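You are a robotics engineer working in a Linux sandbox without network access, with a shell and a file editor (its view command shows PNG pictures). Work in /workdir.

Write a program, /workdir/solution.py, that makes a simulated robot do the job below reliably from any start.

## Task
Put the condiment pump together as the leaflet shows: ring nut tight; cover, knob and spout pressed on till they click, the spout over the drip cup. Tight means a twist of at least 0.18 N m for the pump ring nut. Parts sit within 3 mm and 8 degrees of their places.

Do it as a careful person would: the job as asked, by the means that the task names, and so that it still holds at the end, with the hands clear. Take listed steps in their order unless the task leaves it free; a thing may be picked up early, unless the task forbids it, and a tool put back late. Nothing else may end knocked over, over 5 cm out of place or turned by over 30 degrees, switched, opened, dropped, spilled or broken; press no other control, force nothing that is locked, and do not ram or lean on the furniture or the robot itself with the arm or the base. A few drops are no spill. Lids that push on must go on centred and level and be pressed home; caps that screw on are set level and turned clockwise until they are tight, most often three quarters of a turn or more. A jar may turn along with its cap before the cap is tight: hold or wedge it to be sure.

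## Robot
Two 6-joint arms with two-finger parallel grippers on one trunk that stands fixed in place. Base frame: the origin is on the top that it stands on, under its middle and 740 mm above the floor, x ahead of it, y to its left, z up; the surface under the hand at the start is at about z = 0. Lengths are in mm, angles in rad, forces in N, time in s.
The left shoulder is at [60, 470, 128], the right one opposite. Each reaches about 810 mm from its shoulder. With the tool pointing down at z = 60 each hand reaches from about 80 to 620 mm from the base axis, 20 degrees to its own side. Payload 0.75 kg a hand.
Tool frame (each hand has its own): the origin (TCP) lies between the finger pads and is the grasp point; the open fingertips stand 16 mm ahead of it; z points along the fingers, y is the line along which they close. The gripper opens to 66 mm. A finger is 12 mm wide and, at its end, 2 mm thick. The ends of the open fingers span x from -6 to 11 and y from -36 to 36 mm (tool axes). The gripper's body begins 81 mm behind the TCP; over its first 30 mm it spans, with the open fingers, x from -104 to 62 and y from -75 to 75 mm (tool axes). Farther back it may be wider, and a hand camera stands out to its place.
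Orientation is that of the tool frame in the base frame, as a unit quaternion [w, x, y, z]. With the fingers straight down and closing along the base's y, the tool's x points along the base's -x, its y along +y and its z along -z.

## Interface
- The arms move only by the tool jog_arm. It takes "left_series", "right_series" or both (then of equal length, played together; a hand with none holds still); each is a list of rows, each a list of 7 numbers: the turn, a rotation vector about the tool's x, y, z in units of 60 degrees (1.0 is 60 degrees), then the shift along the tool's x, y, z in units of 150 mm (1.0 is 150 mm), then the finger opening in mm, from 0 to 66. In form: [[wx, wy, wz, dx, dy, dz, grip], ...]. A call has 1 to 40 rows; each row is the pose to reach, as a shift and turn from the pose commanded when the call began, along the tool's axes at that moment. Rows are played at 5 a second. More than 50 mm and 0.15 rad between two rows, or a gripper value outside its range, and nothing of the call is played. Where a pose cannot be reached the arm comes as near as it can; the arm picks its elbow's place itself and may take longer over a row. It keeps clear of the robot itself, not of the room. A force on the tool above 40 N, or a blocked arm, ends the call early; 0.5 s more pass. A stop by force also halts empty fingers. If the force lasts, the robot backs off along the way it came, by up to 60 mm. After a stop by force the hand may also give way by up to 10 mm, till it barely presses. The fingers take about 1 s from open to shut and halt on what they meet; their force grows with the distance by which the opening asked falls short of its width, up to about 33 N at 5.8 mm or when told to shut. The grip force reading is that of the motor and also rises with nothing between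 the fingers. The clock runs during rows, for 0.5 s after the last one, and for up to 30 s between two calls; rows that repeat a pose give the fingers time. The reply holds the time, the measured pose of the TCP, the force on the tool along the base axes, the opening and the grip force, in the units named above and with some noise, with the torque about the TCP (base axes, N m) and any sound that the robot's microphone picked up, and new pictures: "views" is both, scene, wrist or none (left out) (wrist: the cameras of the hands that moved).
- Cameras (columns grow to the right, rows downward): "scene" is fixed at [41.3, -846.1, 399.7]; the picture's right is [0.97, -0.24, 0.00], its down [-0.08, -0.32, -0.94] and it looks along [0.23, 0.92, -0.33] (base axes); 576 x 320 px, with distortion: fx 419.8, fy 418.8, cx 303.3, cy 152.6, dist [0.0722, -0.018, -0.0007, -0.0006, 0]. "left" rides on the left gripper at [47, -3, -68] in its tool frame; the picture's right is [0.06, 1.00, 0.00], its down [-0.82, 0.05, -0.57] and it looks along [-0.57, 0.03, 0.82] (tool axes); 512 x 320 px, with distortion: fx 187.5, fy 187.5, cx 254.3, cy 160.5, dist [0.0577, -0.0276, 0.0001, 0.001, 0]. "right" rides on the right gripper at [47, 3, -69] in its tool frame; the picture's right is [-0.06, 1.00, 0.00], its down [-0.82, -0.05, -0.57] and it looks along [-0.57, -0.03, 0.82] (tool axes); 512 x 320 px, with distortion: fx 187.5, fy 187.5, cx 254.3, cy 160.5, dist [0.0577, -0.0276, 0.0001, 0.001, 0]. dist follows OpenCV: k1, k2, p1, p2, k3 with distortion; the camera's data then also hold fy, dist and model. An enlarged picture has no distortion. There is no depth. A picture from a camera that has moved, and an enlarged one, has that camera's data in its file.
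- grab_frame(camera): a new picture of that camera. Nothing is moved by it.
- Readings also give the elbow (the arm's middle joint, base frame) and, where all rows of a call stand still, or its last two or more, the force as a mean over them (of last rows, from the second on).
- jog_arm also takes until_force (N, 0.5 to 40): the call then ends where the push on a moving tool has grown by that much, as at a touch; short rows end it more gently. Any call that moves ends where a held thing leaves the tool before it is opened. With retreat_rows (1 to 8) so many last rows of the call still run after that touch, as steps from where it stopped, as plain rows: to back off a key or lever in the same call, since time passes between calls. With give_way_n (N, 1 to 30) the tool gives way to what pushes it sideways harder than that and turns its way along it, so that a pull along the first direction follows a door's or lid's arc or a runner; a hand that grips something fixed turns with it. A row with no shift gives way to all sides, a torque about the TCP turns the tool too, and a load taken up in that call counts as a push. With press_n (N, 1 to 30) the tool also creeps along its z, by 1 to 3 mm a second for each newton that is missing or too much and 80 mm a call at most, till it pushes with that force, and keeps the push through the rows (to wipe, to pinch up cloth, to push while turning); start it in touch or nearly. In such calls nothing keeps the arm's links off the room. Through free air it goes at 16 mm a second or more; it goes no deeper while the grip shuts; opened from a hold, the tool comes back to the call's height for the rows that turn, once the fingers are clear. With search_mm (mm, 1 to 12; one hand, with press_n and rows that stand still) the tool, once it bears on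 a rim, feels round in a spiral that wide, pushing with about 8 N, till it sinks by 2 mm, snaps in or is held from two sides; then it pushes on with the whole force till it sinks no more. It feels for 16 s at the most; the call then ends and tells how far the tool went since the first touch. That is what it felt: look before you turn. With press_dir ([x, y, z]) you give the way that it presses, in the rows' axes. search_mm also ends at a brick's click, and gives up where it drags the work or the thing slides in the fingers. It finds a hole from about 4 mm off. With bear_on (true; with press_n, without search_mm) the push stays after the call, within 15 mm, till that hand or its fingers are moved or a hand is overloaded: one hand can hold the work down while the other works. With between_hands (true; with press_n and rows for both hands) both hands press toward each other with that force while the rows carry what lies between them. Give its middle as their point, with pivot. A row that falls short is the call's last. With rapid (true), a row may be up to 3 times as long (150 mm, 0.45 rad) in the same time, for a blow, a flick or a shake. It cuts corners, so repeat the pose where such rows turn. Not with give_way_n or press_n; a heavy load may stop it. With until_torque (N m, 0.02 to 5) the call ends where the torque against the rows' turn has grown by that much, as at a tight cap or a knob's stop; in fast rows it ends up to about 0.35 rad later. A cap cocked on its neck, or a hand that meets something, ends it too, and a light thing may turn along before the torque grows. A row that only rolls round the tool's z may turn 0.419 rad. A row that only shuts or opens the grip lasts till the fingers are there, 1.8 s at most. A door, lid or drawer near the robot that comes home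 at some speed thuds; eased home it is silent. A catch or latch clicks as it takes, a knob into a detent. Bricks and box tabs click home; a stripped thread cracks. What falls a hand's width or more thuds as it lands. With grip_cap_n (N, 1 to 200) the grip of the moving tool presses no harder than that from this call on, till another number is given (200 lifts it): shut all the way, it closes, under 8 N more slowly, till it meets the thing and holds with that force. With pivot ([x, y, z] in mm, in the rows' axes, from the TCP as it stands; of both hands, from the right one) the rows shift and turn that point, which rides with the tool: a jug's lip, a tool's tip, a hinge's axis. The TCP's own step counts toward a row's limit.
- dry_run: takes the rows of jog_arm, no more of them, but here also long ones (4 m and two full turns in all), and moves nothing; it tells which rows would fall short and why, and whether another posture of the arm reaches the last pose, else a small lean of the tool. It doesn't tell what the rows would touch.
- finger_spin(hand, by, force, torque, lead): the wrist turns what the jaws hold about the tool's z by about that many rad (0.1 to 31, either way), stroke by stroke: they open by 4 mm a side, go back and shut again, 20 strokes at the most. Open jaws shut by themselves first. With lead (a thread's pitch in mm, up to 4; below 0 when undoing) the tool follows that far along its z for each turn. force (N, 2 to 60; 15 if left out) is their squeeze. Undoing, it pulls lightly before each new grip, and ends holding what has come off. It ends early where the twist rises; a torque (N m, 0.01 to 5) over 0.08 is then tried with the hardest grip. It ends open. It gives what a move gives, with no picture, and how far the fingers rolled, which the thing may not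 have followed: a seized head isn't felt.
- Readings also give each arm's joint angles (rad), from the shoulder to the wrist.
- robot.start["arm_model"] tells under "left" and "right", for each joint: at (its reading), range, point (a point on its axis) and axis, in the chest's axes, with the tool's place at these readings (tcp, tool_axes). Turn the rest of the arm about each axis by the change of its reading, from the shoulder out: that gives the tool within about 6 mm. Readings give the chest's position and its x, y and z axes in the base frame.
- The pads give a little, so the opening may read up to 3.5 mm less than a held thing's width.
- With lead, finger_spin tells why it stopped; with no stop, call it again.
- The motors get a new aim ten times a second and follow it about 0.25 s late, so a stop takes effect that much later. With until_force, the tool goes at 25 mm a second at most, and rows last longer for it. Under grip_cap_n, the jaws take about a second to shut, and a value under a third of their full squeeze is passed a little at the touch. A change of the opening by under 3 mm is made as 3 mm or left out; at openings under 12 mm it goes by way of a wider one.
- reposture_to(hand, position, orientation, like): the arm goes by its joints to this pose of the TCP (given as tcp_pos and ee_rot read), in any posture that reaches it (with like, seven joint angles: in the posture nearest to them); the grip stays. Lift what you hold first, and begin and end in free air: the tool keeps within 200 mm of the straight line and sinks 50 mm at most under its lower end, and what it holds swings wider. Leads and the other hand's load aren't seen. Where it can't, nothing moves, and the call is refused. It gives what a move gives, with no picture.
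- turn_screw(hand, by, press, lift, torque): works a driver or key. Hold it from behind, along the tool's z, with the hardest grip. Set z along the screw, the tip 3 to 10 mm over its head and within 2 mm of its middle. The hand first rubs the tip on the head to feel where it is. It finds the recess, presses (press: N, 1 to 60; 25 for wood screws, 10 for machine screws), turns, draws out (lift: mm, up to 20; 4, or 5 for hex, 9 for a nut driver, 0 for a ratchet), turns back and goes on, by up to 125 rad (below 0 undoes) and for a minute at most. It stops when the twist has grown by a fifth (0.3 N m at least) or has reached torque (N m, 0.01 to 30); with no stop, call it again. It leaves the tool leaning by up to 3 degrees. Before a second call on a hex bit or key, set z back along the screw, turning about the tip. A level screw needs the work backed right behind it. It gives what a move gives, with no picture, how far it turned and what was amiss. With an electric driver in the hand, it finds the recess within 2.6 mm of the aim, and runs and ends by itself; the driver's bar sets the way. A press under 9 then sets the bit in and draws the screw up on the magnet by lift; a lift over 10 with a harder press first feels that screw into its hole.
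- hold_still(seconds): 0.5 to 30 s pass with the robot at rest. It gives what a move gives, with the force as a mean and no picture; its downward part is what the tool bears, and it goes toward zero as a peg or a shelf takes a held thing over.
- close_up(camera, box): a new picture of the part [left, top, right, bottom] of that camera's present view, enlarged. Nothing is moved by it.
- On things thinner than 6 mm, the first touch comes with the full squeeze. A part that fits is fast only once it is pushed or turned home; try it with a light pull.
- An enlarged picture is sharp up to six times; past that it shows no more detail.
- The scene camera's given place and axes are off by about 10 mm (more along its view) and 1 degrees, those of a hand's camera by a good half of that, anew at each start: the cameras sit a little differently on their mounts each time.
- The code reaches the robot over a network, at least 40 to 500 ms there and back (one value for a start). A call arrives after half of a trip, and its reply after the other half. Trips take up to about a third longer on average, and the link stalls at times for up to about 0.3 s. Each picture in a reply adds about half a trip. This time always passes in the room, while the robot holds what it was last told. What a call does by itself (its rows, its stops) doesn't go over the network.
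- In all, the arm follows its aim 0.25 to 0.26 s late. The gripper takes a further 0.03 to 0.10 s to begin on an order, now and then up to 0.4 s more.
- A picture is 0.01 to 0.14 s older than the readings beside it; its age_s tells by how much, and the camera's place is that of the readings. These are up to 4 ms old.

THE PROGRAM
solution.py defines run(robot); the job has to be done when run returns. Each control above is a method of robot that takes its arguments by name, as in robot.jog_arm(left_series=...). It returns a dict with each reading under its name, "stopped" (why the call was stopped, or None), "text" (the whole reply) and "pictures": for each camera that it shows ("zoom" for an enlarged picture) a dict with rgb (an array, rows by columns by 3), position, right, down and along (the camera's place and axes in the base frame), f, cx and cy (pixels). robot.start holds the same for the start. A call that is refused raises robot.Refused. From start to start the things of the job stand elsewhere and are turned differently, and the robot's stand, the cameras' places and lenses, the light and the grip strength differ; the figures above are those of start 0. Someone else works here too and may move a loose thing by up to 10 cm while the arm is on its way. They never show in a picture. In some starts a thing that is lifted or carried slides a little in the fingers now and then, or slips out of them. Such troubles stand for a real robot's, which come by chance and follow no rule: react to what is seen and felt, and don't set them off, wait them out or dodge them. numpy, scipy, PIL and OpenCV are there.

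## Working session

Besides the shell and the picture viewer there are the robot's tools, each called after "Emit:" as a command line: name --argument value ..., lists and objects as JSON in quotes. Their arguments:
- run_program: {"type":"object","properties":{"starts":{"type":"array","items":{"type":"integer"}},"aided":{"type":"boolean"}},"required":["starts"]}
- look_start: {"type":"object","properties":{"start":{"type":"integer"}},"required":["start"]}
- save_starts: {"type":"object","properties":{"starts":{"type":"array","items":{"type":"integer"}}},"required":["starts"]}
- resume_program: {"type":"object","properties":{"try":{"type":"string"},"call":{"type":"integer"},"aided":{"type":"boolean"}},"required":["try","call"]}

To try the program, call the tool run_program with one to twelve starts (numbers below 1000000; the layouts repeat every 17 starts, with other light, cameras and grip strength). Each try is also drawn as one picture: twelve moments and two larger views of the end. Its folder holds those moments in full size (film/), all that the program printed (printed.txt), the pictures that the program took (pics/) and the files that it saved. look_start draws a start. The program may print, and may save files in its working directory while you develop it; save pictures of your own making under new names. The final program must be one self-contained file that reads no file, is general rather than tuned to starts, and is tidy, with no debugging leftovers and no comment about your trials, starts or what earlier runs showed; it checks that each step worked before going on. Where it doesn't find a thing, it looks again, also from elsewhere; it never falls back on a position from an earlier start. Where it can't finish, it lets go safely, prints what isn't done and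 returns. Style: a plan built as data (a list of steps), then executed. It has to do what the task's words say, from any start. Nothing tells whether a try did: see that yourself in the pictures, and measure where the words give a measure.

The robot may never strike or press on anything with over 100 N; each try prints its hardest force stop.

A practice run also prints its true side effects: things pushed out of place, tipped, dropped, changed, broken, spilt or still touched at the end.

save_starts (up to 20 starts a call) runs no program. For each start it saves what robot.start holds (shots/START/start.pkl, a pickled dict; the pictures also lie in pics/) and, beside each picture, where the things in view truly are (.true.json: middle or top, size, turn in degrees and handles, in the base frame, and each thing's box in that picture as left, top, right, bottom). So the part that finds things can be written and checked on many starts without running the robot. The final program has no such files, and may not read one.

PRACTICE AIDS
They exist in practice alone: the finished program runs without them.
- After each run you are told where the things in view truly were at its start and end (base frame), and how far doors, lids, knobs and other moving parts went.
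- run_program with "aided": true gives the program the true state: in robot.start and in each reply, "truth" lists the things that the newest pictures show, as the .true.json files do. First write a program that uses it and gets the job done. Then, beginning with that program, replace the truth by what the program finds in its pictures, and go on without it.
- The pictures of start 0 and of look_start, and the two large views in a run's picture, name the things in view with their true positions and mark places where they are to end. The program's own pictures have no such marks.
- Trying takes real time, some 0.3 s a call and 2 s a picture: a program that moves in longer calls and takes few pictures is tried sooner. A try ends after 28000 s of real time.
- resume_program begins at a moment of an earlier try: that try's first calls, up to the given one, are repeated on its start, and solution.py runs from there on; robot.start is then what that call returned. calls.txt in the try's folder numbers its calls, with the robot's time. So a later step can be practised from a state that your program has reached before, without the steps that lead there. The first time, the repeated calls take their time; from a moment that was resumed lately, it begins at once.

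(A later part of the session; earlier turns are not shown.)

```bash
cd /workdir; cat src/p5*.py
```

```text
# ---------------------------------------------------------------- finding the things

def tray_mask(picture, tray):
    red, green, blue = picture.smooth.transpose(2, 0, 1)
    excess = blue - np.maximum(red, 0.8 * green) if tray.name == "blue tray" else green - np.maximum(red, blue)
    return np.clip(excess / (red + green + blue + 30) * 20 - 0.3, 0, 1)


def ground_grid(middle, reach, step):
    x, y = np.meshgrid(*[np.arange(at - reach, at + reach + 0.1, step) for at in middle[:2]])
    return np.c_[x.ravel(), y.ravel(), np.zeros(x.size)]


def find_tray(bench, arm, tray):
    """Find a tray by its colour, in front of an arm, and align the arm's camera with it."""
    aim = np.array([320, 0.65 * arm.origin[1, 3], 0])
    for attempt in range(5):
        bench.travel(arm, bench.vantage(arm, aim, attempt * 0.3, 70 * DEG, 380))
        picture = bench.photograph(arm)
        mask, ground = tray_mask(picture, tray), ground_grid(aim, 350, 4)
        seen = moved(inv(arm.camera.pose), ground)
        values = sample(mask, picture.project(seen)[None])[0] * picture.shows(seen)
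        cells = (values > 0.5).reshape(2 * [int(len(ground) ** 0.5)]).astype(np.uint8)
        count, labels, stats, _ = cv2.connectedComponentsWithStats(cv2.morphologyEx(cells, cv2.MORPH_OPEN, np.ones((3, 3))))
        if count < 2:
            continue
        patch = ground[labels.ravel() == 1 + stats[1:, cv2.CC_STAT_AREA].argmax(), :2]
        middle, _, angle = cv2.minAreaRect(patch.astype(np.float32))
        aim = np.r_[middle, 0]
        tray.put(None, pose(aim, Z * wrapped(4 * angle * DEG) / 4), spread(20, 0.1, 0.02, 4))
        picture.smooth = np.dstack([100 * mask] * 3)
        found = bench.compare(arm, picture, tray, lambda view: outline([TRAY], inv(view)[:3, 3], 6))
        if found and found.quality > 0.5:
            bench.accept(arm, tray, found, FINEST * 12 ** 2)
            tray.found = True
            return
    raise Trouble(f"the {tray.name} is not to be seen")


def calibrate(bench, arm, tray):
    """Learn an arm's errors by looking at its tray from several sides."""
    views = [((0, 0), 30, 65, 320), ((0, 0), -60, 60, 300), ((-60, 0), 80, 65, 280), ((40, 0), 0, 40, 280),
             ((0, 0), -110, 70, 300)]
    sign = np.sign(arm.origin[1, 3])
    for (x, y), azimuth, elevation, distance in views:
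        aim = moved(tray.pose, (x, y, 0))
        bench.travel(arm, bench.vantage(arm, aim, sign * azimuth * DEG, elevation * DEG, distance))
        bench.register(arm, bench.photograph(arm), tray, 5)
        bench.register(arm, bench.photograph(arm, aim[None], 110), tray, 5)
        bench.calibrate_fingers(arm)
        arm.grip(arm.opening - 12)
    arm.grip(WIDE_OPEN)


KEYED = ("jar", "cover", "spout")
TONES = {"cup": "red", "collar": "red", "nut": "dark", "knob": "dark", "ball": "pale"}
STOCK = (("cover", "barrel", "spring", "ball"), ("plunger", "cup", "nut", "knob", "collar", "spout"))


def yaws(step):
    return [turned(Z, angle * DEG) for angle in np.arange(0, 360, step)]


def resting(thing, turn):
    """The pose in which a thing, turned so, touches the floor with its middle over the origin."""
    middle = moved(turn, thing.middle) if abs(turn[2, 2]) < 0.9 else np.zeros(3)
    return pose(-np.r_[middle[:2], moved(turn, thing.surface)[:, 2].min()]) @ turn


def rests(thing, fallen):
    """The poses in which a thing may be met, with how far it may lean from them (degrees)."""
    if thing.name == "spout":
        leans = [turned(Y, angle * DEG) for angle in (7, 20, 33)[:3 if fallen else 1]]
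        leans += [turned(X, angle * DEG) for angle in (85, -85, 100, -100)]
        return [(yaw @ resting(thing, lean), 6) for lean in leans for yaw in yaws(12)]
    found = [(yaw, 0.2) for yaw in yaws(15 if thing.name == "jar" else 360)]
    if thing.name == "plunger":
        found = [(np.eye(4), 2)]
    if fallen and thing.name not in ("jar", "ball"):
        found += [(yaw @ resting(thing, turned(Y, 13 * DEG)), 6) for yaw in yaws(30)]
    if fallen and thing.name not in ("jar", "cover", "ball"):
        found += [(yaw @ resting(thing, turned(Y, 90 * DEG)), 6) for yaw in yaws(12)]
        found += [(resting(thing, turned(Y, np.pi)), 2)] * (thing.name in ("nut", "knob", "cup"))
    return found


def scan(arm, picture, thing, poses, places, step, count):
    """Edge support of a thing for each pose at each place; places lie step mm apart."""
    to_camera, eye = inv(arm.camera.pose), arm.camera.pose[:3, 3]
    scores = np.zeros((len(poses), len(places)))
    tiles = np.unique(np.floor((places - places.min(0))[:, :2] / 70), axis=0, return_inverse=True)[1]
    for tile in range(tiles.max() + 1):
        here = places[tiles == tile]
        grain = norm(here.mean(0) - eye) / picture.focal[0]
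        slack = int(2 ** np.clip(np.round(np.log2(0.7 * step / grain)), 0, 4))
        for i, rest in enumerate(poses):
            points, tangents = outline(thing.solids, moved(inv(rest), eye - here.mean(0)), 10 * thing.radius / count)
            scores[i, tiles == tile] = picture.support(moved(to_camera, moved(rest, points) + here[:, None]),
                                                       tangents @ (to_camera @ rest)[:3, :3].T, slack)
    return scores


def has_tone(picture, thing, points):
    """Whether points in the camera's axes have the colour of a thing."""
    colours = sample(picture.smooth, picture.project(points)[None])[0]
    light = colours.max(1) / np.quantile(picture.smooth[::8, ::8].max(-1), 0.8)
    grey = np.ptp(colours, axis=1) < 0.25 * colours.max(1) + 8
    tones = {"red": colours[:, 0] > 1.4 * colours[:, 1:].max(1) + 5, "dark": grey & (light < 0.65),
             "pale": grey & (light > 0.55)}
    return tones.get(TONES.get(thing.name), light > 0)


def vacant(bench, thing, places):
    """At which places a thing may be: near the trays, and not inside something else."""
    others = [other.centre for other in bench.known if other not in (thing, *bench.trays)]
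    points, floor, room = np.vstack([bench.obstacles(thing, *bench.trays), *others]), bench.floor(places), np.zeros(len(places))
    for level in np.unique(floor):
        room[floor == level] = cKDTree(points[points[:, 2] > level + 3, :2]).query(places[floor == level, :2])[0]
    left, right = (tray.pose[1, 3] for tray in bench.trays)
    near = np.abs(places[:, 1] - (left + right) / 2) < (left - right) / 2 + TRAY.half[1] + 130
    near &= (places[:, 0] > 0) & (places[:, 0] < bench.far_edge)
    return near & (room > min(np.abs(thing.surface[:, 1]).max(), 40) - 3)


def candidates(bench, arm, picture, thing, aim, reach, fallen):
    """The likeliest poses of a thing near a point, each with its lean."""
    places = ground_grid(aim, reach, 3)
    places[:, 2] = bench.floor(places)
    middles = places + Z * min(thing.middle[2], 12)
    seen = moved(inv(arm.camera.pose), middles)
    keep = picture.shows(seen, 10) & has_tone(picture, thing, seen) & vacant(bench, thing, places)
    keep[keep] = bench.in_sight(arm, middles[keep])
    if not keep.any():
        return
    places, options = places[keep], rests(thing, fallen)
    scores = scan(arm, picture, thing, [rest for rest, _ in options], places, 3, 50)
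    turns = np.array([rest[:3, :3].ravel() for rest, _ in options])
    for _ in range(3 if len(options) == 1 else 16):
        i, j = np.unravel_index(scores.argmax(), scores.shape)
        yield pose(places[j]) @ options[i][0], options[i][1]
        scores[np.ix_(norm(turns - turns[i], axis=1) < 0.35, norm(places - places[j], axis=1) < 7)] = 0


def suppose(thing, guess, lean):
    """Put a thing where a scan sees it."""
    yaw = 4 if thing.name in KEYED or abs(guess[2, 2]) < 0.9 else 0.01
    height = 4 if thing.name == "ball" else 0.3 + 0.5 * lean
    own_axes = adjoint(inv(guess) @ pose(moved(guess, thing.middle * (1, 1, lean > 3))))
    thing.put(None, guess, own_axes @ spread(3, height, lean, yaw) @ own_axes.T)


def spot(bench, arm, picture, thing, aim, reach, fallen):
    """Suppose a thing where a picture best shows it near a point; gives how well."""
    rated = [(0, thing.pose, 0.2)]
    for guess, lean in candidates(bench, arm, picture, thing, aim, reach, fallen):
        suppose(thing, guess, lean)
        found = bench.compare(arm, picture, thing)
        if found:
            seen = guess @ twisted(found.twist)
            points = moved(seen, outline(thing.solids, moved(inv(seen), arm.camera.pose[:3, 3]), 3)[0])
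            share = np.mean(picture.shows(moved(inv(arm.camera.pose), points)) & bench.in_sight(arm, points, thing))
            if thing.name == "ball":
                middle = moved(seen, thing.middle)
                inner = moved(inv(arm.camera.pose), (points + middle) / 2)
                share = min(share, has_tone(picture, thing, inner).mean()) * vacant(bench, thing, middle[None])[0]
            rated.append((found.merit * min(1, share + 0.15), guess, lean))
    merit, guess, lean = max(rated, key=lambda entry: entry[0])
    suppose(thing, guess, lean)
    return merit


def examine(bench, arm, thing, fallen):
    """Take a close look at a supposed thing; it counts as found if it shows well."""
    picture = bench.photograph(arm, thing.cloud, 16)
    merit = spot(bench, arm, picture, thing, thing.centre, 36 if thing.name == "jar" else 27, fallen)
    if merit > SURE_MATCH:
        thing.found = bool(bench.register(arm, picture, thing, 3))
    return merit


def search(bench, arm, things, aims, fallen=False):
    """Look for things round each aim in turn, then follow up the best leads from nearer by."""
    leads = []
    for aim in aims:
        if all(thing.found for thing in things):
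            return
        aim = aim + Z * bench.floor(aim[None])
        with suppress(Trouble):
            bench.visit(arm, aim)
            picture = bench.photograph(arm, aim[None], 125)
            for thing in things:
                if not thing.found and spot(bench, arm, picture, thing, aim, 190, fallen) > 0.35:
                    leads.append((examine(bench, arm, thing, fallen), thing, thing.pose))
    for _, thing, guess in sorted(leads, key=lambda lead: -lead[0])[:8]:
        for turn in (-40, 40):
            if not thing.found:
                suppose(thing, guess, 1)
                with suppress(Trouble):
                    bench.visit(arm, thing.centre, turn, 65, 200)
                    if examine(bench, arm, thing, fallen) < GOOD_MATCH:
                        break


def sweep(bench, arm):
    """Points to look at so that all of an arm's side of the table is seen."""
    centre, side = bench.trays[bench.arms.index(arm)].pose[:3, 3], np.sign(arm.origin[1, 3])
    offsets = ((90, -90), (90, 100), (-60, 100), (-60, -90), (-150, 0), (10, 0), (-200, -130), (-190, 40), (20, 190),
               (-100, 200), (-150, -240))
    return [centre * (1, 1, 0) + (x, side * y, 0) for x, y in offsets]


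def free_arms(bench, point):
    """The arms that hold nothing, the nearer to a point first."""
    return sorted((arm for arm in bench.arms if not arm.held), key=lambda arm: norm(arm.origin[:3, 3] - point))


def find_again(bench, thing):
    """Search for a thing that is not where it was: first nearby, then on the whole table."""
    last, thing.found = thing.centre * (1, 1, 0), False
    arms = free_arms(bench, last)
    search(bench, arms[0], [thing], [last + shift for shift in (0, 70 * Y, -70 * Y, 60 * X, -70 * X)], True)
    for arm in arms:
        aims = sweep(bench, arm) + [X * x + 0.12 * Y * arm.origin[1, 3] for x in (230, 400)]
        search(bench, arm, [thing], aims + bench.random.uniform(-30, 30, 3) * (1, 1, 0), True)
    if not thing.found:
        thing.put(None, pose(last - thing.middle), EXACT)
        raise Trouble(f"the {thing.name} is nowhere to be seen")


def nipple_support(arm, picture, cover):
    """How well a picture shows the cover's nipple at each of 120 turns of the cover."""
    supports = []
    for yaw in yaws(3):
        view = inv(arm.camera.pose) @ cover.pose @ yaw
        points, tangents = outline(cover.solids[1:], inv(view)[:3, 3], 1)
        supports.append(picture.support(moved(view, points)[None], tangents @ view[:3, :3].T, 2)[0])
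    return np.array(supports)


def revisit(bench, thing):
    """Look at a loose thing from near by and from two sides; search for it if it has gone."""
    for _ in range(3):
        if not thing.found:
            find_again(bench, thing)
        arm = free_arms(bench, thing.centre)[0]
        verdicts, supports = [], 0
        for turn in (-35, 35):
            bench.visit(arm, thing.centre, turn, 60, 170 + thing.radius)
            picture = bench.photograph(arm, thing.cloud)
            verdicts.append(bench.register(arm, picture, thing, 2))
            if thing.name == "ball":
                bench.register(arm, picture, min(bench.trays, key=lambda tray: norm(tray.centre - thing.centre)), 4)
            if thing.name == "cover":
                supports += nipple_support(arm, picture, thing)
        if not (verdicts[-1] or verdicts == [True, None]):
            thing.found = False
            continue
        if thing.name == "cover":
            thing.put(None, thing.pose @ yaws(3)[supports.argmax()], spread(1, 0.3, 0.2, 3))
            bench.register(arm, picture, thing, 2)
        return settle(bench, thing)
    raise Trouble(f"the {thing.name} does not show clearly")


def settle(bench, thing):
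    """Take it that a thing which is nearly on the floor rests on it."""
    lowest = thing.cloud[thing.cloud[:, 2].argmin()]
    rise = bench.floor(lowest[None])[0] - lowest[2]
    if abs(rise) < 3.5:
        thing.observe(None, np.r_[Z, np.cross(lowest, Z)] @ adjoint(thing.pose), rise, 0.4)


def survey(bench):
    """Learn the arms' errors and find everything on the table."""
    for task in (find_tray, calibrate):
        for arm, tray in zip(bench.arms, bench.trays):
            task(bench, arm, tray)
    jar = bench.things["jar"]
    middle = np.mean([tray.pose[:3, 3] for tray in bench.trays], axis=0)
    for arm, names in zip(bench.arms, STOCK):
        search(bench, arm, [jar], [middle + 40 * Z + shift for shift in (0, 60 * X, -60 * X)])
        for turn in (-30, 30) if jar.found else ():
            bench.visit(arm, jar.centre, turn, 45)
            bench.register(arm, bench.photograph(arm, jar.cloud), jar, 3)
        for group in (names[:-1], names[-1:]):
            search(bench, arm, [bench.things[name] for name in group], sweep(bench, arm))
        bench.park(arm)
    for thing in bench.things.values():
        if not thing.found:
            with suppress(Trouble):
                find_again(bench, thing)
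    bench.surveyed = True
```

```bash
cd /workdir; cat src/p6*.py
```

```text
# ---------------------------------------------------------------- choosing a hold

@dataclass(frozen=True)
class Grip:
    """Where a thing is taken: its width and height there, the spot on the pads and the spare opening.

    The piece that is gripped may stand so far along the thing's x, or lie level along it.
    The fingers need so much room; below zero they may brush a tray's rim.
    """
    width: float
    height: float
    spot: tuple = (2.5, 0, 10)
    spare: float = 10
    along: float = 0
    level: bool = False
    room: float = 0.5

    @property
    def opening(self):
        return self.width + self.spare

    @property
    def point(self):
        return X * self.along + Z * self.height

    def grasp(self, tilt, yaw):
        """The tool's pose in the thing's axes; with a positive tilt the camera is underneath."""
        site = pose(self.point, Y * np.pi / 2 * self.level)
        return site @ turned(Z, yaw * DEG) @ DOWN @ turned(Y, -tilt * DEG) @ pose(np.negative(self.spot))


TIPS = (3.5, 0, 12.5)
GRIPS = {
    "cover": [Grip(37.8, 24)],
    "barrel": [Grip(37, 112.5), Grip(37, 113, TIPS)],
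    "ball": [Grip(14, 7, TIPS, 8), Grip(14, 7, (6, 0, 13.5), 8), Grip(14, 7.3, (1, 0, 13.5), 7, room=-2)],
    "spring": [Grip(19.3, 32)],
    "plunger": [Grip(12, 72)],
    "nut": [Grip(50.5, 14)],
    "collar": [Grip(25, 11), Grip(25, 11, TIPS)],
    "knob": [Grip(39.8, 19)],
    "cup": [Grip(41, 22)],
    "spout": [Grip(18.7, 16, spare=7), Grip(18.7, 21, TIPS, 7)],
}
HANDLES = {
    "barrel": [Grip(28.8, 55)],
    "spring": [Grip(19.3, 12, TIPS)],
    "plunger": [Grip(20.5, 15, TIPS)],
    "nut": [Grip(50.5, 7)],
    "cup": [Grip(41, 9)],
    "spout": [Grip(9.2, 52.7, TIPS, along=36, level=True), Grip(9.2, 37, TIPS, along=55.7)],
}
FINGERTIP = (3.5, 0, 16)
ASTRIDE_THE_NECK = Grip(50, 17.5, FINGERTIP)
TILTS = range(-170, 181, 10)
LIFT, BACK = 55, 45


@dataclass
class Station:
    """A pose at which a thing is taken or let go, and the height of its way up."""
    pose: np.ndarray
    obstacles: np.ndarray
    lift: float = LIFT


@dataclass
class Hold:
    merit: float
    arm: Arm
    grip: Grip
    grasp: np.ndarray


def suppleness(arm, tools):
    """How well an arm can move among some tool poses; below zero where it can't."""
    postures = []
    for tool in tools:
        postures.append(arm.joints_for(tool))
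        if postures[-1] is None or np.abs(postures[-1] - postures[0]).max() > 1.2:
            return -1
    slack = min(min(arm.slack(joints), 0.15 + own_room(joints) / 180) for joints in postures)
    twisted_wrist = 0.5 * abs(postures[0][3]) + 0.2 * abs(postures[0][5])
    return 3 + 8 * min(slack, 0.4) - twisted_wrist if slack > 0.04 else -1


def ease(bench, arm, thing, station, grip, grasp):
    """How well an arm can come to a station and leave it, with the thing and without."""
    tool, gap = station.pose @ grasp, grip.opening
    supple = suppleness(arm, [tool, raised(tool, station.lift), backed(tool, BACK)]) if tool[2, 2] < -0.15 else -1
    if supple < 0:
        return -1
    everything = np.vstack([station.obstacles, moved(station.pose, thing.surface)])
    passes = [(backed(tool, distance), everything, distance / 40) for distance in range(0, BACK, 11)]
    passes += [(raised(tool, height), station.obstacles, 1) for height in np.arange(12, station.lift + 1, 14)]
    room = 40
    for passing, obstacles, error in passes:
        room = min(room, bench.hand_room(passing, gap, obstacles) - error)
        if room < grip.room:
            return -1
    lean = abs(angle_between(tool[:3, 2], -Z) / DEG - 28)
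    tried = sum(norm((tool - earlier) * (40, 40, 40, 1)) < 20 for earlier in bench.tried)
    return max(supple + 4 * np.tanh(room / 2.5) - 0.025 * lean - 1.5 * tried, 0.1)


def holds(bench, thing, station, grips, tilts=TILTS):
    """The best hold of each kind at a station; within a kind only a round thing's spin differs."""
    options, best = [], {}
    for arm, grip, tilt, yaw in product(bench.arms, grips, tilts, range(0, 360, 15)):
        grasp = grip.grasp(tilt, yaw)
        merit = ease(bench, arm, thing, station, grip, grasp)
        if merit > 0:
            kind = arm, grip, tilt * (thing.name != "ball"), yaw * (thing.name in KEYED)
            options.append((Hold(merit - 0.3 * (grip is not grips[0]), arm, grip, grasp), kind))
    for hold, kind in sorted(options, key=lambda option: -option[0].merit):
        if kind not in best and hold.arm.may_reach(station.pose @ hold.grasp):
            best[kind] = hold
    return best


def best_of(options):
    return max(options, key=lambda option: option.merit, default=None)


def joint_merit(*merits):
    return 0.7 * min(merits) + 0.3 * np.mean(merits)


def direct_hold(takings, leavings):
    """The hold to take a thing with so that the same hand can leave it."""
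    return best_of(replace(taking, merit=joint_merit(taking.merit, leavings[kind].merit))
                   for kind, taking in takings.items() if kind in leavings)


def random_turns(count):
    return [pose(turn=turn) for turn in Rotation.random(count, 0).as_rotvec()]


def spins(thing):
    """Turns of a thing that leave it as it was."""
    if thing.name == "ball":
        return [pose(thing.middle) @ turn @ pose(-thing.middle) for turn in random_turns(1500)]
    return yaws(360 if thing.name in KEYED else 15)


def best_spin(bench, thing, hold, station, turns):
    """How well a held thing can be left at a station, and its turn about its own axis for that."""
    return max(((ease(bench, hold.arm, thing, station, hold.grip, spin @ inv(thing.local)), spin) for spin in turns),
               key=lambda option: option[0])


# ---------------------------------------------------------------- picking up, putting down

SEIZING = np.diag(np.square([0.7, 1.5, 0.7, 1.5 * DEG, 1.2 * DEG, 1.5 * DEG]))
SLIDING = np.diag(np.square([1, 0.07, 1, 0.1 * DEG, 2 * DEG, 0.1 * DEG]))


def loosen(thing, covariance):
    """Allow for a held thing's having shifted, in the pads' axes; a round thing's own spin doesn't count."""
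    to_own = adjoint(inv(thing.local) @ pose(Grip.spot))
    middle, tilting = adjoint(pose(thing.middle)), {"ball": 0, "spring": 0.4}.get(thing.name, 1)
    kept = middle @ np.diag([1, 1, 1, tilting, tilting, thing.name in KEYED]) @ inv(middle) @ to_own
    thing.loosen(kept @ covariance @ kept.T)


def miss(actual, meant):
    """Sideways distance, height and turn of a pose off another."""
    shift = actual[:3, 3] - meant[:3, 3]
    return norm(shift[:2]), shift[2], norm(twist_of(inv(meant) @ actual)[3:])


def sight(bench, arm, thing):
    return bench.register(arm, bench.photograph(arm, thing.cloud), thing)


def approach(bench, thing, hold):
    """Bring a hand to a thing by eye."""
    arm, hold.arm.hold = hold.arm, hold
    bench.tried.append(thing.pose @ hold.grasp)
    arm.grip(hold.grip.opening)
    bench.travel(arm, arm.joints_for(backed(thing.pose @ hold.grasp, BACK)))
    if sight(bench, arm, thing) is False:
        raise Trouble(f"the {thing.name} has moved")
    for distance, within in (*[(22, 1.6)] * 3, *[(0, 0.9)] * 4, *[(0, 1.5)] * 4):
        aim = backed(thing.pose @ hold.grasp, distance)
        if norm(aim[:3, 3] - arm.tool.pose[:3, 3]) > within:
            arm.line(aim)
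            if sight(bench, arm, thing) is False:
                raise Trouble(f"the {thing.name} has moved")


def seize(bench, thing, hold):
    approach(bench, thing, hold)
    hold.arm.grip(0)
    if not hold_is_on(hold):
        raise Trouble(f"the fingers closed to {hold.arm.gap:.0f} mm on the {thing.name}")


def hold_is_on(hold):
    return -4.5 < hold.arm.gap - hold.grip.width < 2.5


def take_along(bench, thing, hold):
    """From now on a thing rides in a hand, whose pads have put it midway between them."""
    thing.attach(hold.arm.tool)
    hold.arm.held = thing
    loosen(thing, SEIZING)
    middle = moved(thing.local, hold.grip.point)
    thing.observe(thing.parent, np.r_[Y, np.cross(middle, Y)] @ adjoint(thing.local), -middle[1], 0.3)
    sight(bench, hold.arm, thing)


def pick_up(bench, thing, hold, lift=LIFT):
    arm = hold.arm
    seize(bench, thing, hold)
    take_along(bench, thing, hold)
    for height in (12, 18, lift - 30):
        arm.line(raised(arm.tool.pose, height), free=False)
    loosen(thing, SLIDING)
    sight(bench, arm, thing)


def let_go(arm):
    """Open a hand and back it off."""
    arm.held = None
    arm.relax()
    arm.grip(arm.hold.grip.opening)
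    for distance in (15, BACK - 15):
        if arm.joints_for(backed(arm.tool.pose, distance)) is not None:
            arm.line(backed(arm.tool.pose, distance), free=False)


def upright_turns(thing, station):
    """Turns of a thing about the vertical through its middle, in its own axes."""
    pivot = inv(station.pose) @ pose(moved(station.pose, thing.middle * (1, 1, station.pose[2, 2] < 0.9)))
    return [pivot @ yaw @ inv(pivot) for yaw in yaws(15)]


def put_down(bench, arm, station):
    thing = arm.held
    merit, spin = best_spin(bench, thing, arm.hold, station, upright_turns(thing, station))
    if merit < 0:
        raise Trouble(f"the {thing.name} can't be put down")
    bench.travel(arm, arm.joints_for(raised(station.pose, LIFT) @ spin @ inv(thing.local)))
    loosen(thing, SLIDING)
    sight(bench, arm, thing)
    for height in (8, 3, -1.5):
        arm.line(raised(station.pose, height) @ spin @ inv(thing.local), 5, False)
    suppose(thing, station.pose @ spin, 6 if thing.name == "spout" else 0.2)
    let_go(arm)


# ---------------------------------------------------------------- passing a thing from one arm to the other

def free_stations(bench, thing, rest=np.eye(4)):
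    """Places where a thing can rest, well away from other things, the trays' rims and the arms' feet."""
    obstacles = bench.obstacles(thing)
    places = ground_grid((320, 0), 400, 25)
    places = places[(places[:, 0] > 150) & (places[:, 0] < bench.far_edge - 30)]
    places[:, 2] = bench.floor(places)
    room = cKDTree(obstacles[:, :2]).query(places[:, :2])[0] - norm(moved(rest, thing.surface)[:, :2], axis=1).max()
    from_feet = np.min([norm((places - arm.origin[:3, 3])[:, :2], axis=1) for arm in bench.arms], axis=0)
    return [Station(pose(place) @ rest, obstacles) for place in places[(room > 15) & (from_feet > 220)]]


def set_aside(bench, arm):
    """Put what a hand holds on a free place near its tray: upright, but the spout on its side."""
    thing, tray = arm.held, bench.trays[bench.arms.index(arm)]
    turns = [turned(X, side * 100 * DEG) for side in (1, -1)] if thing.name == "spout" else [np.eye(4)]
    stations = [station for turn in turns for station in free_stations(bench, thing, resting(thing, turn))]
    for station in sorted(stations, key=lambda station: miss(station.pose, tray.pose)[0]):
        if best_spin(bench, thing, arm.hold, station, upright_turns(thing, station))[0] > 4:
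            return put_down(bench, arm, station)
    raise Trouble(f"there is no place for the {thing.name}")


@dataclass
class Relay:
    """One arm takes a thing and stands it where the other can get it."""
    merit: float
    hold: Hold
    station: Station


def best_relay(bench, thing, takings, leavings):
    options = []
    for station in free_stations(bench, thing):
        if max(norm(station.pose[:3, 3] - arm.origin[:3, 3]) for arm in bench.arms) < 740:
            there = holds(bench, thing, station, GRIPS[thing.name][:1], (20, 35, 40, 50))
            first, second = direct_hold(takings, there), direct_hold(there, leavings)
            if first and second:
                options.append(Relay(joint_merit(first.merit, second.merit), first, station))
    return best_of(options)


@dataclass
class Meeting:
    """One arm holds a thing up in a pose, and the other takes it there."""
    merit: float
    hold: Hold
    pose: np.ndarray
    taking: Hold


def room_between(thing, giving, grip, grasp):
    """Room between two hands at a thing, as one comes and the other goes."""
    room, gaps = 40, (giving.grip.opening, grip.opening)
    for going, coming in ((0, 0), (0, 12), (12, 0), (0, 28), (28, 0)):
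        tools = backed(giving.grasp, going), backed(grasp, coming)
        for i in (0, 1):
            room = min(room, clearance(tools[i], gaps[i], moved(tools[1 - i], hand_surface(gaps[1 - i], 8))),
                       clearance(tools[i], gaps[i], thing.surface) + 3)
        if room < 4:
            return -1
    return room


def best_meeting(bench, thing, givings, leavings):
    pairs = []
    for giving in sorted(givings, key=lambda hold: -hold.merit)[:30]:
        others = sorted((hold for hold in leavings.values() if hold.arm is not giving.arm), key=lambda hold: -hold.merit)
        for leaving, spin in islice(product(others, yaws(360 if thing.name in KEYED else 30)), 72):
            room = room_between(thing, giving, leaving.grip, spin @ leaving.grasp)
            if room > 0:
                pairs.append((joint_merit(giving.merit, leaving.merit, 3 + min(room, 12) / 2), giving,
                              replace(leaving, grasp=spin @ leaving.grasp)))
    options = []
    turns = random_turns(1500)
    for merit, *pair in sorted(pairs, key=lambda entry: -entry[0])[:6]:
        for place, turn in product([(300, 0, 300), (360, 0, 300)], turns):
            meeting = pose(place) @ turn @ pose(-thing.middle)
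            tools = [meeting @ hold.grasp for hold in pair]
            if max(tool[2, 2] for tool in tools) < 0.2:
                supple = min(suppleness(hold.arm, [tool, backed(tool, BACK)]) for hold, tool in zip(pair, tools))
                if supple > 0 and all(bench.hand_room(tool, WIDE_OPEN, bench.obstacles(thing)) > 20 for tool in tools):
                    options.append(Meeting(joint_merit(merit, supple + 3), pair[0], meeting, pair[1]))
    return best_of(options)


def hand_over(bench, meeting):
    giver = meeting.hold.arm
    thing = giver.held
    bench.travel(giver, giver.joints_for(meeting.pose @ inv(thing.local)))
    loosen(thing, SLIDING)
    sight(bench, giver, thing)
    seize(bench, thing, meeting.taking)
    thing.attach(meeting.taking.arm.tool)
    meeting.taking.arm.held = thing
    let_go(giver)
    take_along(bench, thing, meeting.taking)
    sight(bench, giver, thing)
```

```bash
cd /workdir; cat src/p7*.py src/p8*.py
```

```text
# ---------------------------------------------------------------- putting a part on

@dataclass(frozen=True)
class Gate:
    """A point of a mate that a part must get past, and the height on the part that meets it."""
    mate: str
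    point: tuple
    height: float = 0


@dataclass(frozen=True)
class Step:
    """A part goes through gates to its seat on a base; the hand lets go so far above that seat."""
    action: callable
    part: str
    gates: tuple
    base: str
    seat: tuple
    drop: float = 0


HOVER = 14
EASY = 6
GROPING = np.vstack([np.zeros((3, 3)), circle(1.3, 0, 5)[0], circle(2.6, 0, 8)[0]])


class Fitting:
    """The work on one step, with an arm that works and one that watches."""

    def __init__(self, bench, step):
        self.bench, self.step = bench, step
        self.part, self.base, self.jar = (bench.things[name] for name in (step.part, step.base, "jar"))
        self.mates = [bench.things[name] for name in dict.fromkeys(gate.mate for gate in step.gates)]
        self.arm, self.placed, self.catches_before = bench.arms[0], False, len(bench.catches)

    @property
    def watcher(self):
        return self.arm.other

    def upright(self, point):
        """The part's pose when its foot is at a point."""
        result = self.jar.pose.copy()
        result[:3, 3] = point
        return result

    @property
    def seat(self):
        return self.upright(moved(self.base.pose, self.step.seat))

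    def entry(self, gate):
        return self.upright(moved(self.bench.things[gate.mate].pose, gate.point) - Z * gate.height)

    @property
    def hover(self):
        return raised(self.entry(self.step.gates[0]), HOVER)

    @property
    def mouth(self):
        return moved(self.mates[0].pose, self.step.gates[0].point)

    @property
    def station(self):
        end = raised(self.seat, self.step.drop)
        return Station(end, self.bench.obstacles(self.part), max(self.hover[2, 3] - end[2, 3], 30))

    @property
    def engaged(self):
        """Whether the part is in its gates or right over them."""
        aside, above, _ = miss(self.part.pose, self.hover)
        return aside < 6 and above < 8

    @property
    def sounded(self):
        """Whether a catch has been heard since the part was brought."""
        return len(self.bench.catches) > self.catches_before

    @property
    def clicked(self):
        return sum(self.bench.catches) > self.bench.catches_due

    def tool_for(self, part_pose):
        return part_pose @ inv(self.part.local)

    def move(self, part_pose, speed=10, free=True):
        self.arm.line(self.tool_for(part_pose), speed, free)

    def look(self, slip=0.2):
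        """Let both cameras see the part and its mates; gives the things that were seen."""
        if self.arm.held:
            loosen(self.part, slip ** 2 * SLIDING)
        points = np.vstack([mate.cloud for mate in self.mates])
        near = (points[:, 2] > self.mouth[2] - 30) & (norm(points - self.mouth, axis=1) < 65)
        seen = set()
        for arm in (self.watcher, self.arm):
            picture = self.bench.photograph(arm, np.vstack([points[near], self.part.cloud]))
            seen |= {thing for thing in (*self.mates, self.part) if self.bench.register(arm, picture, thing)}
        return seen

    def keep_sight(self, slip=0.2):
        """Look, and search more widely for a part that has slid in the fingers."""
        if not any(self.part in self.look(allowance) for allowance in (slip, 3, 7)):
            raise Trouble(f"the {self.part.name} does not show in the hand")

    def post_watcher(self, tools):
        """Bring the idle arm to where it sees the place from the side."""
        bench, watcher = self.bench, self.watcher
        clouds = [bench.arm_cloud(self.arm, joints) for joints in
                  [self.arm.joints, *(self.arm.joints_for(tool) for tool in tools)] if joints is not None]
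        watcher.grip(WIDE_OPEN)
        bench.travel(watcher, bench.vantage(watcher, self.mouth + 5 * Z, outward(watcher, self.mouth), 25 * DEG, 220,
                                            np.vstack(clouds)))
        self.check_jar()

    def check_jar(self):
        """See that the jar is where it was, or nearly; else find it anew."""
        for drift in (0.3, 4):
            self.jar.loosen(spread(drift, 0.1 * drift, 0.02 * drift, drift))
            if sight(self.bench, self.watcher, self.jar) is not False:
                return
        self.bench.park(self.arm)
        revisit(self.bench, self.jar)
        raise Trouble("the jar has moved")

    def fetch(self):
        """Take up the part, if need be by way of the other arm."""
        bench, part, grips = self.bench, self.part, GRIPS[self.part.name]
        revisit(bench, part)
        source = Station(part.pose, bench.obstacles(part), max(LIFT, self.station.lift * self.engaged))
        takings = holds(bench, part, source, grips + HANDLES.get(part.name, []))
        leavings = holds(bench, part, self.station, grips)
        if not takings:
            raise Trouble(f"no hand can get at the {part.name}")
        direct = direct_hold(takings, leavings)
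        to_beat = direct.merit + 0.7 if direct else 0
        if to_beat < min(EASY, best_of(takings.values()).merit):
            relay = best_relay(bench, part, takings, leavings) if part.name != "spout" else None
            if relay and relay.merit > to_beat:
                pick_up(bench, part, relay.hold, source.lift)
                put_down(bench, relay.hold.arm, relay.station)
                return self.fetch()
            meeting = best_meeting(bench, part, takings.values(), leavings)
            if meeting and meeting.merit > to_beat:
                pick_up(bench, part, meeting.hold, source.lift)
                return hand_over(bench, meeting)
        if not direct:
            raise Trouble(f"no grasp takes the {part.name} to its place")
        pick_up(bench, part, direct, source.lift)

    def align(self):
        """Choose how the held part is to be turned on its seat; if there is no way, pass it on or put it down."""
        bench, part = self.bench, self.part
        self.arm = next(arm for arm in bench.arms if arm.held)
        merit, spin = best_spin(bench, part, self.arm.hold, self.station, spins(part))
        if merit > 0:
            return part.attach(self.arm.tool, inv(spin))
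        leavings = holds(bench, part, self.station, GRIPS[part.name])
        meeting = best_meeting(bench, part, [replace(self.arm.hold, grasp=inv(part.local))], leavings)
        if meeting:
            hand_over(bench, meeting)
        else:
            set_aside(bench, self.arm)
        raise Trouble(f"the {part.name} had to be taken anew")

    def bring(self):
        """Bring the part to just over its first gate."""
        if not any(arm.held for arm in self.bench.arms):
            self.fetch()
        self.align()
        self.post_watcher([self.tool_for(self.station.pose), self.tool_for(self.hover)])
        self.bench.travel(self.arm, self.arm.joints_for(self.tool_for(self.hover)))
        self.check_jar()
        self.keep_sight(3)
        self.move(raised(self.hover, -HOVER / 2))
        self.keep_sight(0.5)
        self.catches_before = len(self.bench.catches)

    def steer(self, aim, within):
        for _ in range(8):
            aside, above, tilt = miss(self.part.pose, aim)
            if aside < within and abs(above) < 2 and tilt < 1 * DEG:
                return
            self.move(aim)

    def pass_gate(self, gate):
        """Lower the part past a gate; where it lands on the rim, lift it and try anew."""
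        for offset in GROPING:
            self.steer(pose(offset + 4 * Z) @ self.entry(gate), 1.0)
            self.move(pose(offset - 6 * Z) @ self.entry(gate), 3, False)
            self.keep_sight()
            if miss(self.part.pose, self.entry(gate))[1] < -2.5:
                return
        raise Trouble(f"the {self.part.name} does not go past the {gate.mate}")

    def enter(self):
        """Lower the part through its gates to its station."""
        for gate in self.step.gates:
            self.pass_gate(gate)
        for _ in range(3):
            if miss(self.part.pose, self.station.pose)[1] < 1.5:
                return
            self.move(self.station.pose, 5, False)
            self.keep_sight()

    def suppose_seated(self):
        doubt = spread(1, 2.5, 1.5, 3 if self.part.name in KEYED else 0.01)
        self.part.put(self.base, inv(self.base.pose) @ self.seat, doubt)
        self.placed = True

    def release(self):
        self.suppose_seated()
        let_go(self.arm)

    def inspect(self):
        """How far the part is seen to lie and to be turned off its seat."""
        self.suppose_seated()
        if self.part not in self.look() and not self.clicked:
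            self.placed = False
            revisit(self.bench, self.part)
        self.part.attach(self.base)
        aside, above, turn = miss(self.part.pose, self.seat)
        if self.part.name not in KEYED:
            turn = angle_between(self.part.pose[:3, 2], self.seat[:3, 2])
        return max(aside, abs(above)), turn

    def require(self, condition, complaint):
        """Where the condition fails, the part is to be taken off and put on anew."""
        self.placed = condition
        if not condition:
            self.catches_before = len(self.bench.catches)
            raise Trouble(f"the {self.part.name} {complaint}")

    def confirm(self):
        distance, turn = self.inspect()
        self.require(distance < 2.3 and turn < 6 * DEG, "is not on its seat")

    def recover(self):
        """After trouble: see whether the part is still held, and get the hands clear."""
        for arm in self.bench.arms:
            if arm.held:
                arm.grip(0)
                arm.relax()
                if hold_is_on(arm.hold) and not (self.engaged and self.sounded):
                    rise = max(self.hover[2, 3] - self.part.pose[2, 3], 0) * self.engaged
                    arm.line(raised(arm.tool.pose, rise), free=False)
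                    continue
                arm.held = None
                if self.engaged:
                    self.suppose_seated()
                else:
                    self.part.put(None, pose(self.part.centre * (1, 1, 0)), EXACT)
                    self.part.found = False
            if arm.hold and self.bench.hand_room(arm.tool.pose, arm.gap, self.bench.obstacles()) < 12:
                let_go(arm)


# ---------------------------------------------------------------- the kinds of step

def set_in(fit):
    if not fit.placed:
        fit.bring()
        fit.enter()
        fit.release()
    fit.confirm()


RINGS = {"ball": (7, 9.3, 4), "spring": (54, 8.85, 6.9)}


def contrast_in_barrel(fit, arm):
    """Seen from straight above, a part in the barrel shows a bright ring round a dark one; how much brighter it is."""
    bench, (height, *radii) = fit.bench, RINGS[fit.part.name]
    bench.travel(arm, bench.vantage(arm, fit.mouth, outward(arm, fit.mouth) + np.pi, 90 * DEG, 130, NO_POINTS, [0]))
    for _ in range(2):
        arm.line(pose((fit.mouth - arm.camera.pose[:3, 3]) * (1, 1, 0)) @ arm.tool.pose)
        picture = bench.photograph(arm, fit.mouth + circle(19, 0, 12)[0], 4)
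        bench.register(arm, picture, fit.base)
    rings = np.array([[circle(radius + offset, height, 48)[0] for offset in np.linspace(-0.8, 0.8, 5)] for radius in radii])
    pixels = picture.project(moved(inv(arm.camera.pose) @ fit.seat, rings))
    bright, dark = (sample(picture.smooth, band).mean(-1) for band in pixels)
    return np.median(bright.max(0)) / (np.median(dark.min(0)) + 1)


def shows_in_barrel(fit):
    for arm in free_arms(fit.bench, fit.mouth):
        with suppress(Trouble):
            return contrast_in_barrel(fit, arm) > 2.2
    raise Trouble("no camera can look down the barrel")


def drop_in(fit):
    """Let a part fall down the barrel."""
    if not fit.placed:
        fit.bring()
        if fit.station.pose[2, 3] < fit.mouth[2] - 5:
            fit.enter()
        else:
            fit.steer(fit.station.pose, 1.2)
            fit.keep_sight()
            fit.require(miss(fit.part.pose, fit.station.pose)[0] < 3, "is not over the barrel")
        fit.release()
    fit.require(shows_in_barrel(fit), "does not show in the barrel")


def press(arm, point):
    """Press straight down ever harder, until a catch is heard."""
    start, heard = arm.tool.pose, len(arm.catches)
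    for force in range(8, 33, 4):
        if len(arm.catches) == heard and norm(arm.reply[arm.side + "_contact_force"]) < 31:
            arm.push(-Z * force, point, raised(start, arm.tool.pose[2, 3] - start[2, 3]))


def press_cover(bench):
    """Press on the cover with the fingertips, which leave it free to level itself."""
    cover = bench.things["cover"]
    cover.loosen(spread(0.5, 0.5, 0.3, 3))
    options = holds(bench, cover, Station(cover.pose, bench.obstacles(cover), 15), [ASTRIDE_THE_NECK]).values()
    if not options:
        raise Trouble("no hand can press on the cover")
    hold = max(options, key=lambda hold: hold.merit - norm((cover.pose @ hold.grasp - hold.arm.tool.pose) * (1, 1, 1, 0.01)))
    approach(bench, cover, hold)
    hold.arm.line(raised(hold.arm.tool.pose, -5), 3, False)
    press(hold.arm, moved(hold.arm.tool.pose, FINGERTIP))
    let_go(hold.arm)


def mend(bench):
    """Press the cover home again where it has popped open."""
    if sum(bench.catches) < bench.catches_due and not any(arm.held for arm in bench.arms):
        press_cover(bench)
        bench.catches += [1] * (bench.catches_due - sum(bench.catches))


def press_on(fit):
    """Press a part on till it clicks; the cover, which bears all the others, has to be fast as well."""
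    if not fit.placed:
        fit.bring()
        fit.enter()
        if fit.part.name != "cover" and not fit.sounded:
            press(fit.arm, fit.part.pose[:3, 3])
        fit.release()
    if not fit.clicked:
        press_cover(fit.bench)
    fit.require(fit.clicked, "did not click")
    turn = fit.inspect()[1]
    fit.require(fit.part.name != "spout" or turn < 6.5 * DEG, "points the wrong way")
    fit.bench.catches_due += 1
    print(f"{fit.part.name}: clicked home")


PITCH = 3
TIGHT = 0.33


def swing(bench, nut):
    """The hold and the grasps of the most upright wide stroke round a nut, clockwise."""
    grip, station = replace(GRIPS[nut.name][0], spare=13), Station(pose(nut.pose[:3, 3]), bench.obstacles(nut), 12)
    options = []
    for arm, tilt, middle in product(bench.arms, (0, 6, 12, 18, 24, 30), (0, -20, 20)):
        grasps = [grip.grasp(tilt, outward(arm, nut.centre) / DEG + middle + yaw) for yaw in range(60, -61, -10)]
        worst = min(ease(bench, arm, nut, station, grip, grasp) for grasp in grasps[::2])
        if worst > 0:
            options.append((Hold(worst - 0.125 * tilt, arm, grip, grasps[0]), grasps))
    if not options:
        raise Trouble("no hand can turn the nut")
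    return max(options, key=lambda option: option[0].merit)


def run_down(fit, grasps):
    """Turn the loose nut through a stroke; the grip is too light to wrench the cover off."""
    start, count = fit.part.pose[:3, 3], len(grasps)
    path = [fit.arm.joints_for(pose(start - Z * 2 * i / count) @ grasp) for i, grasp in enumerate(grasps)]
    fit.arm.follow(path[1:], 12, False)


def tighten(fit):
    """Turn the nut in short steps, pressing down so that the jar stays; whether it got tight."""
    arm, nut = fit.arm, fit.part
    arm.push(-15 * Z, nut.centre)
    twists = [0]
    for _ in range(18):
        fit.move(pose(nut.pose[:3, 3], -Z * 6 * DEG) @ pose(-nut.pose[:3, 3]) @ nut.pose, 20, False)
        if sum(arm.catches) < fit.bench.catches_due:
            return False
        twists.append(arm.reply[arm.side + "_wrist_torque"][2])
        if np.mean(twists[-2:]) > TIGHT:
            print(f"nut: tight at {twists[-1]:.2f} N m")
            return True
    return False


def screw_tight(fit):
    bench, nut = fit.bench, fit.part
    hold, grasps = swing(bench, nut)
    arm = fit.arm = hold.arm
    fit.post_watcher([pose(nut.pose[:3, 3]) @ grasp for grasp in grasps[::3]])
    arm.hold = hold
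    arm.grip(hold.grip.opening)
    bench.travel(arm, arm.joints_for(pose(nut.pose[:3, 3] + 12 * Z) @ grasps[0]))
    fit.check_jar()
    for stroke in range(18):
        if nut not in fit.look():
            raise Trouble("the nut does not show")
        for _ in range(4):
            aside, above, _ = miss(arm.tool.pose, pose(nut.pose[:3, 3]) @ grasps[0])
            if aside > 1 or abs(above) > 2:
                arm.line(pose(nut.pose[:3, 3]) @ grasps[0])
        loose = miss(nut.pose, fit.seat)[1] > 0.6 and stroke < 11
        arm.grip(0, 8 if loose else FULL_SQUEEZE)
        if not hold_is_on(hold):
            raise Trouble("the fingers missed the nut")
        local, start = nut.local, arm.tool.pose
        nut.attach(arm.tool)
        try:
            tight = run_down(fit, grasps) if loose else tighten(fit)
        finally:
            turn = wrapped(heading(start[:3, 1]) - heading(arm.tool.pose[:3, 1]))
            nut.put(fit.base, raised(local, -PITCH * turn / (2 * np.pi)), spread(0.3, 0.3, 0.2, 0.01))
            fit.jar.loosen(spread(2, 0, 0, 3))
        if tight:
            let_go(arm)
            return fit.confirm()
        if sum(bench.catches) < bench.catches_due:
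            raise Trouble("the cover has come loose")
        arm.relax()
        arm.grip(hold.grip.opening)
        arm.follow([arm.joints_for(pose(nut.pose[:3, 3]) @ grasp) for grasp in grasps[::-1]], 20)
    raise Trouble("the nut does not get tight")


# ---------------------------------------------------------------- the plan

TIP, SHOULDER, MOUTH = (0, 0, 90), (0, 0, 79), (0, 0, 115)
PLAN = [
    Step(press_on, "cover", (Gate("jar", (0, 0, 112)),), "jar", (0, 0, 104), drop=1),
    Step(set_in, "barrel", (Gate("cover", (0, 0, 32.2)),), "cover", (0, 0, -72.8), drop=1.5),
    Step(drop_in, "ball", (Gate("barrel", MOUTH),), "barrel", (0, 0, 2.5), drop=112.5),
    Step(drop_in, "spring", (Gate("barrel", MOUTH),), "barrel", (0, 0, 22), drop=73),
    Step(set_in, "plunger", (Gate("barrel", MOUTH),), "barrel", (0, 0, 77), drop=1),
    Step(set_in, "nut", (Gate("plunger", TIP, 21), Gate("plunger", SHOULDER, 21), Gate("barrel", MOUTH)),
         "barrel", (0, 0, 104), drop=0.5),
    Step(screw_tight, "nut", (Gate("plunger", TIP), Gate("cover", (0, 0, 32.2))), "barrel", (0, 0, 95)),
    Step(set_in, "collar", (Gate("plunger", TIP), Gate("plunger", SHOULDER)), "nut", (0, 0, 25), drop=1),
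    Step(press_on, "knob", (Gate("plunger", TIP),), "plunger", (0, 0, 79.5), drop=2.5),
    Step(set_in, "cup", (Gate("jar", (*CUP_RING, 18)),), "jar", (*CUP_RING, JAR_FLOOR), drop=0.5),
    Step(press_on, "spout", (Gate("cover", (*NIPPLE, 24.4)),), "cover", (*NIPPLE, COVER_TOP)),
]
TRIES = 6


def carry_out(bench, step):
    fit = Fitting(bench, step)
    for _ in range(TRIES):
        try:
            mend(bench)
            return step.action(fit)
        except Exception as trouble:
            print(f"{step.part}: {trouble}")
            with suppress(Trouble):
                fit.recover()
    raise Trouble(f"giving up on the {step.part}")


def leave(bench):
    """Put down what is still held, and take the hands away."""
    for arm in sorted(bench.arms, key=lambda arm: not arm.held):
        try:
            if arm.held:
                set_aside(bench, arm)
            bench.park(arm)
        except Exception as trouble:
            print(f"The {arm.side} arm stays where it is: {trouble}")


def run(robot):
    bench, to_do = Bench(robot), list(PLAN)
    try:
        survey(bench)
        while to_do:
            carry_out(bench, to_do[0])
            to_do.pop(0)
        print("The pump is together.")
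    except Exception as trouble:
        print(f"Stopped, {trouble}. Not done:", ", ".join(f"{step.action.__name__} {step.part}" for step in to_do))
    leave(bench)
```

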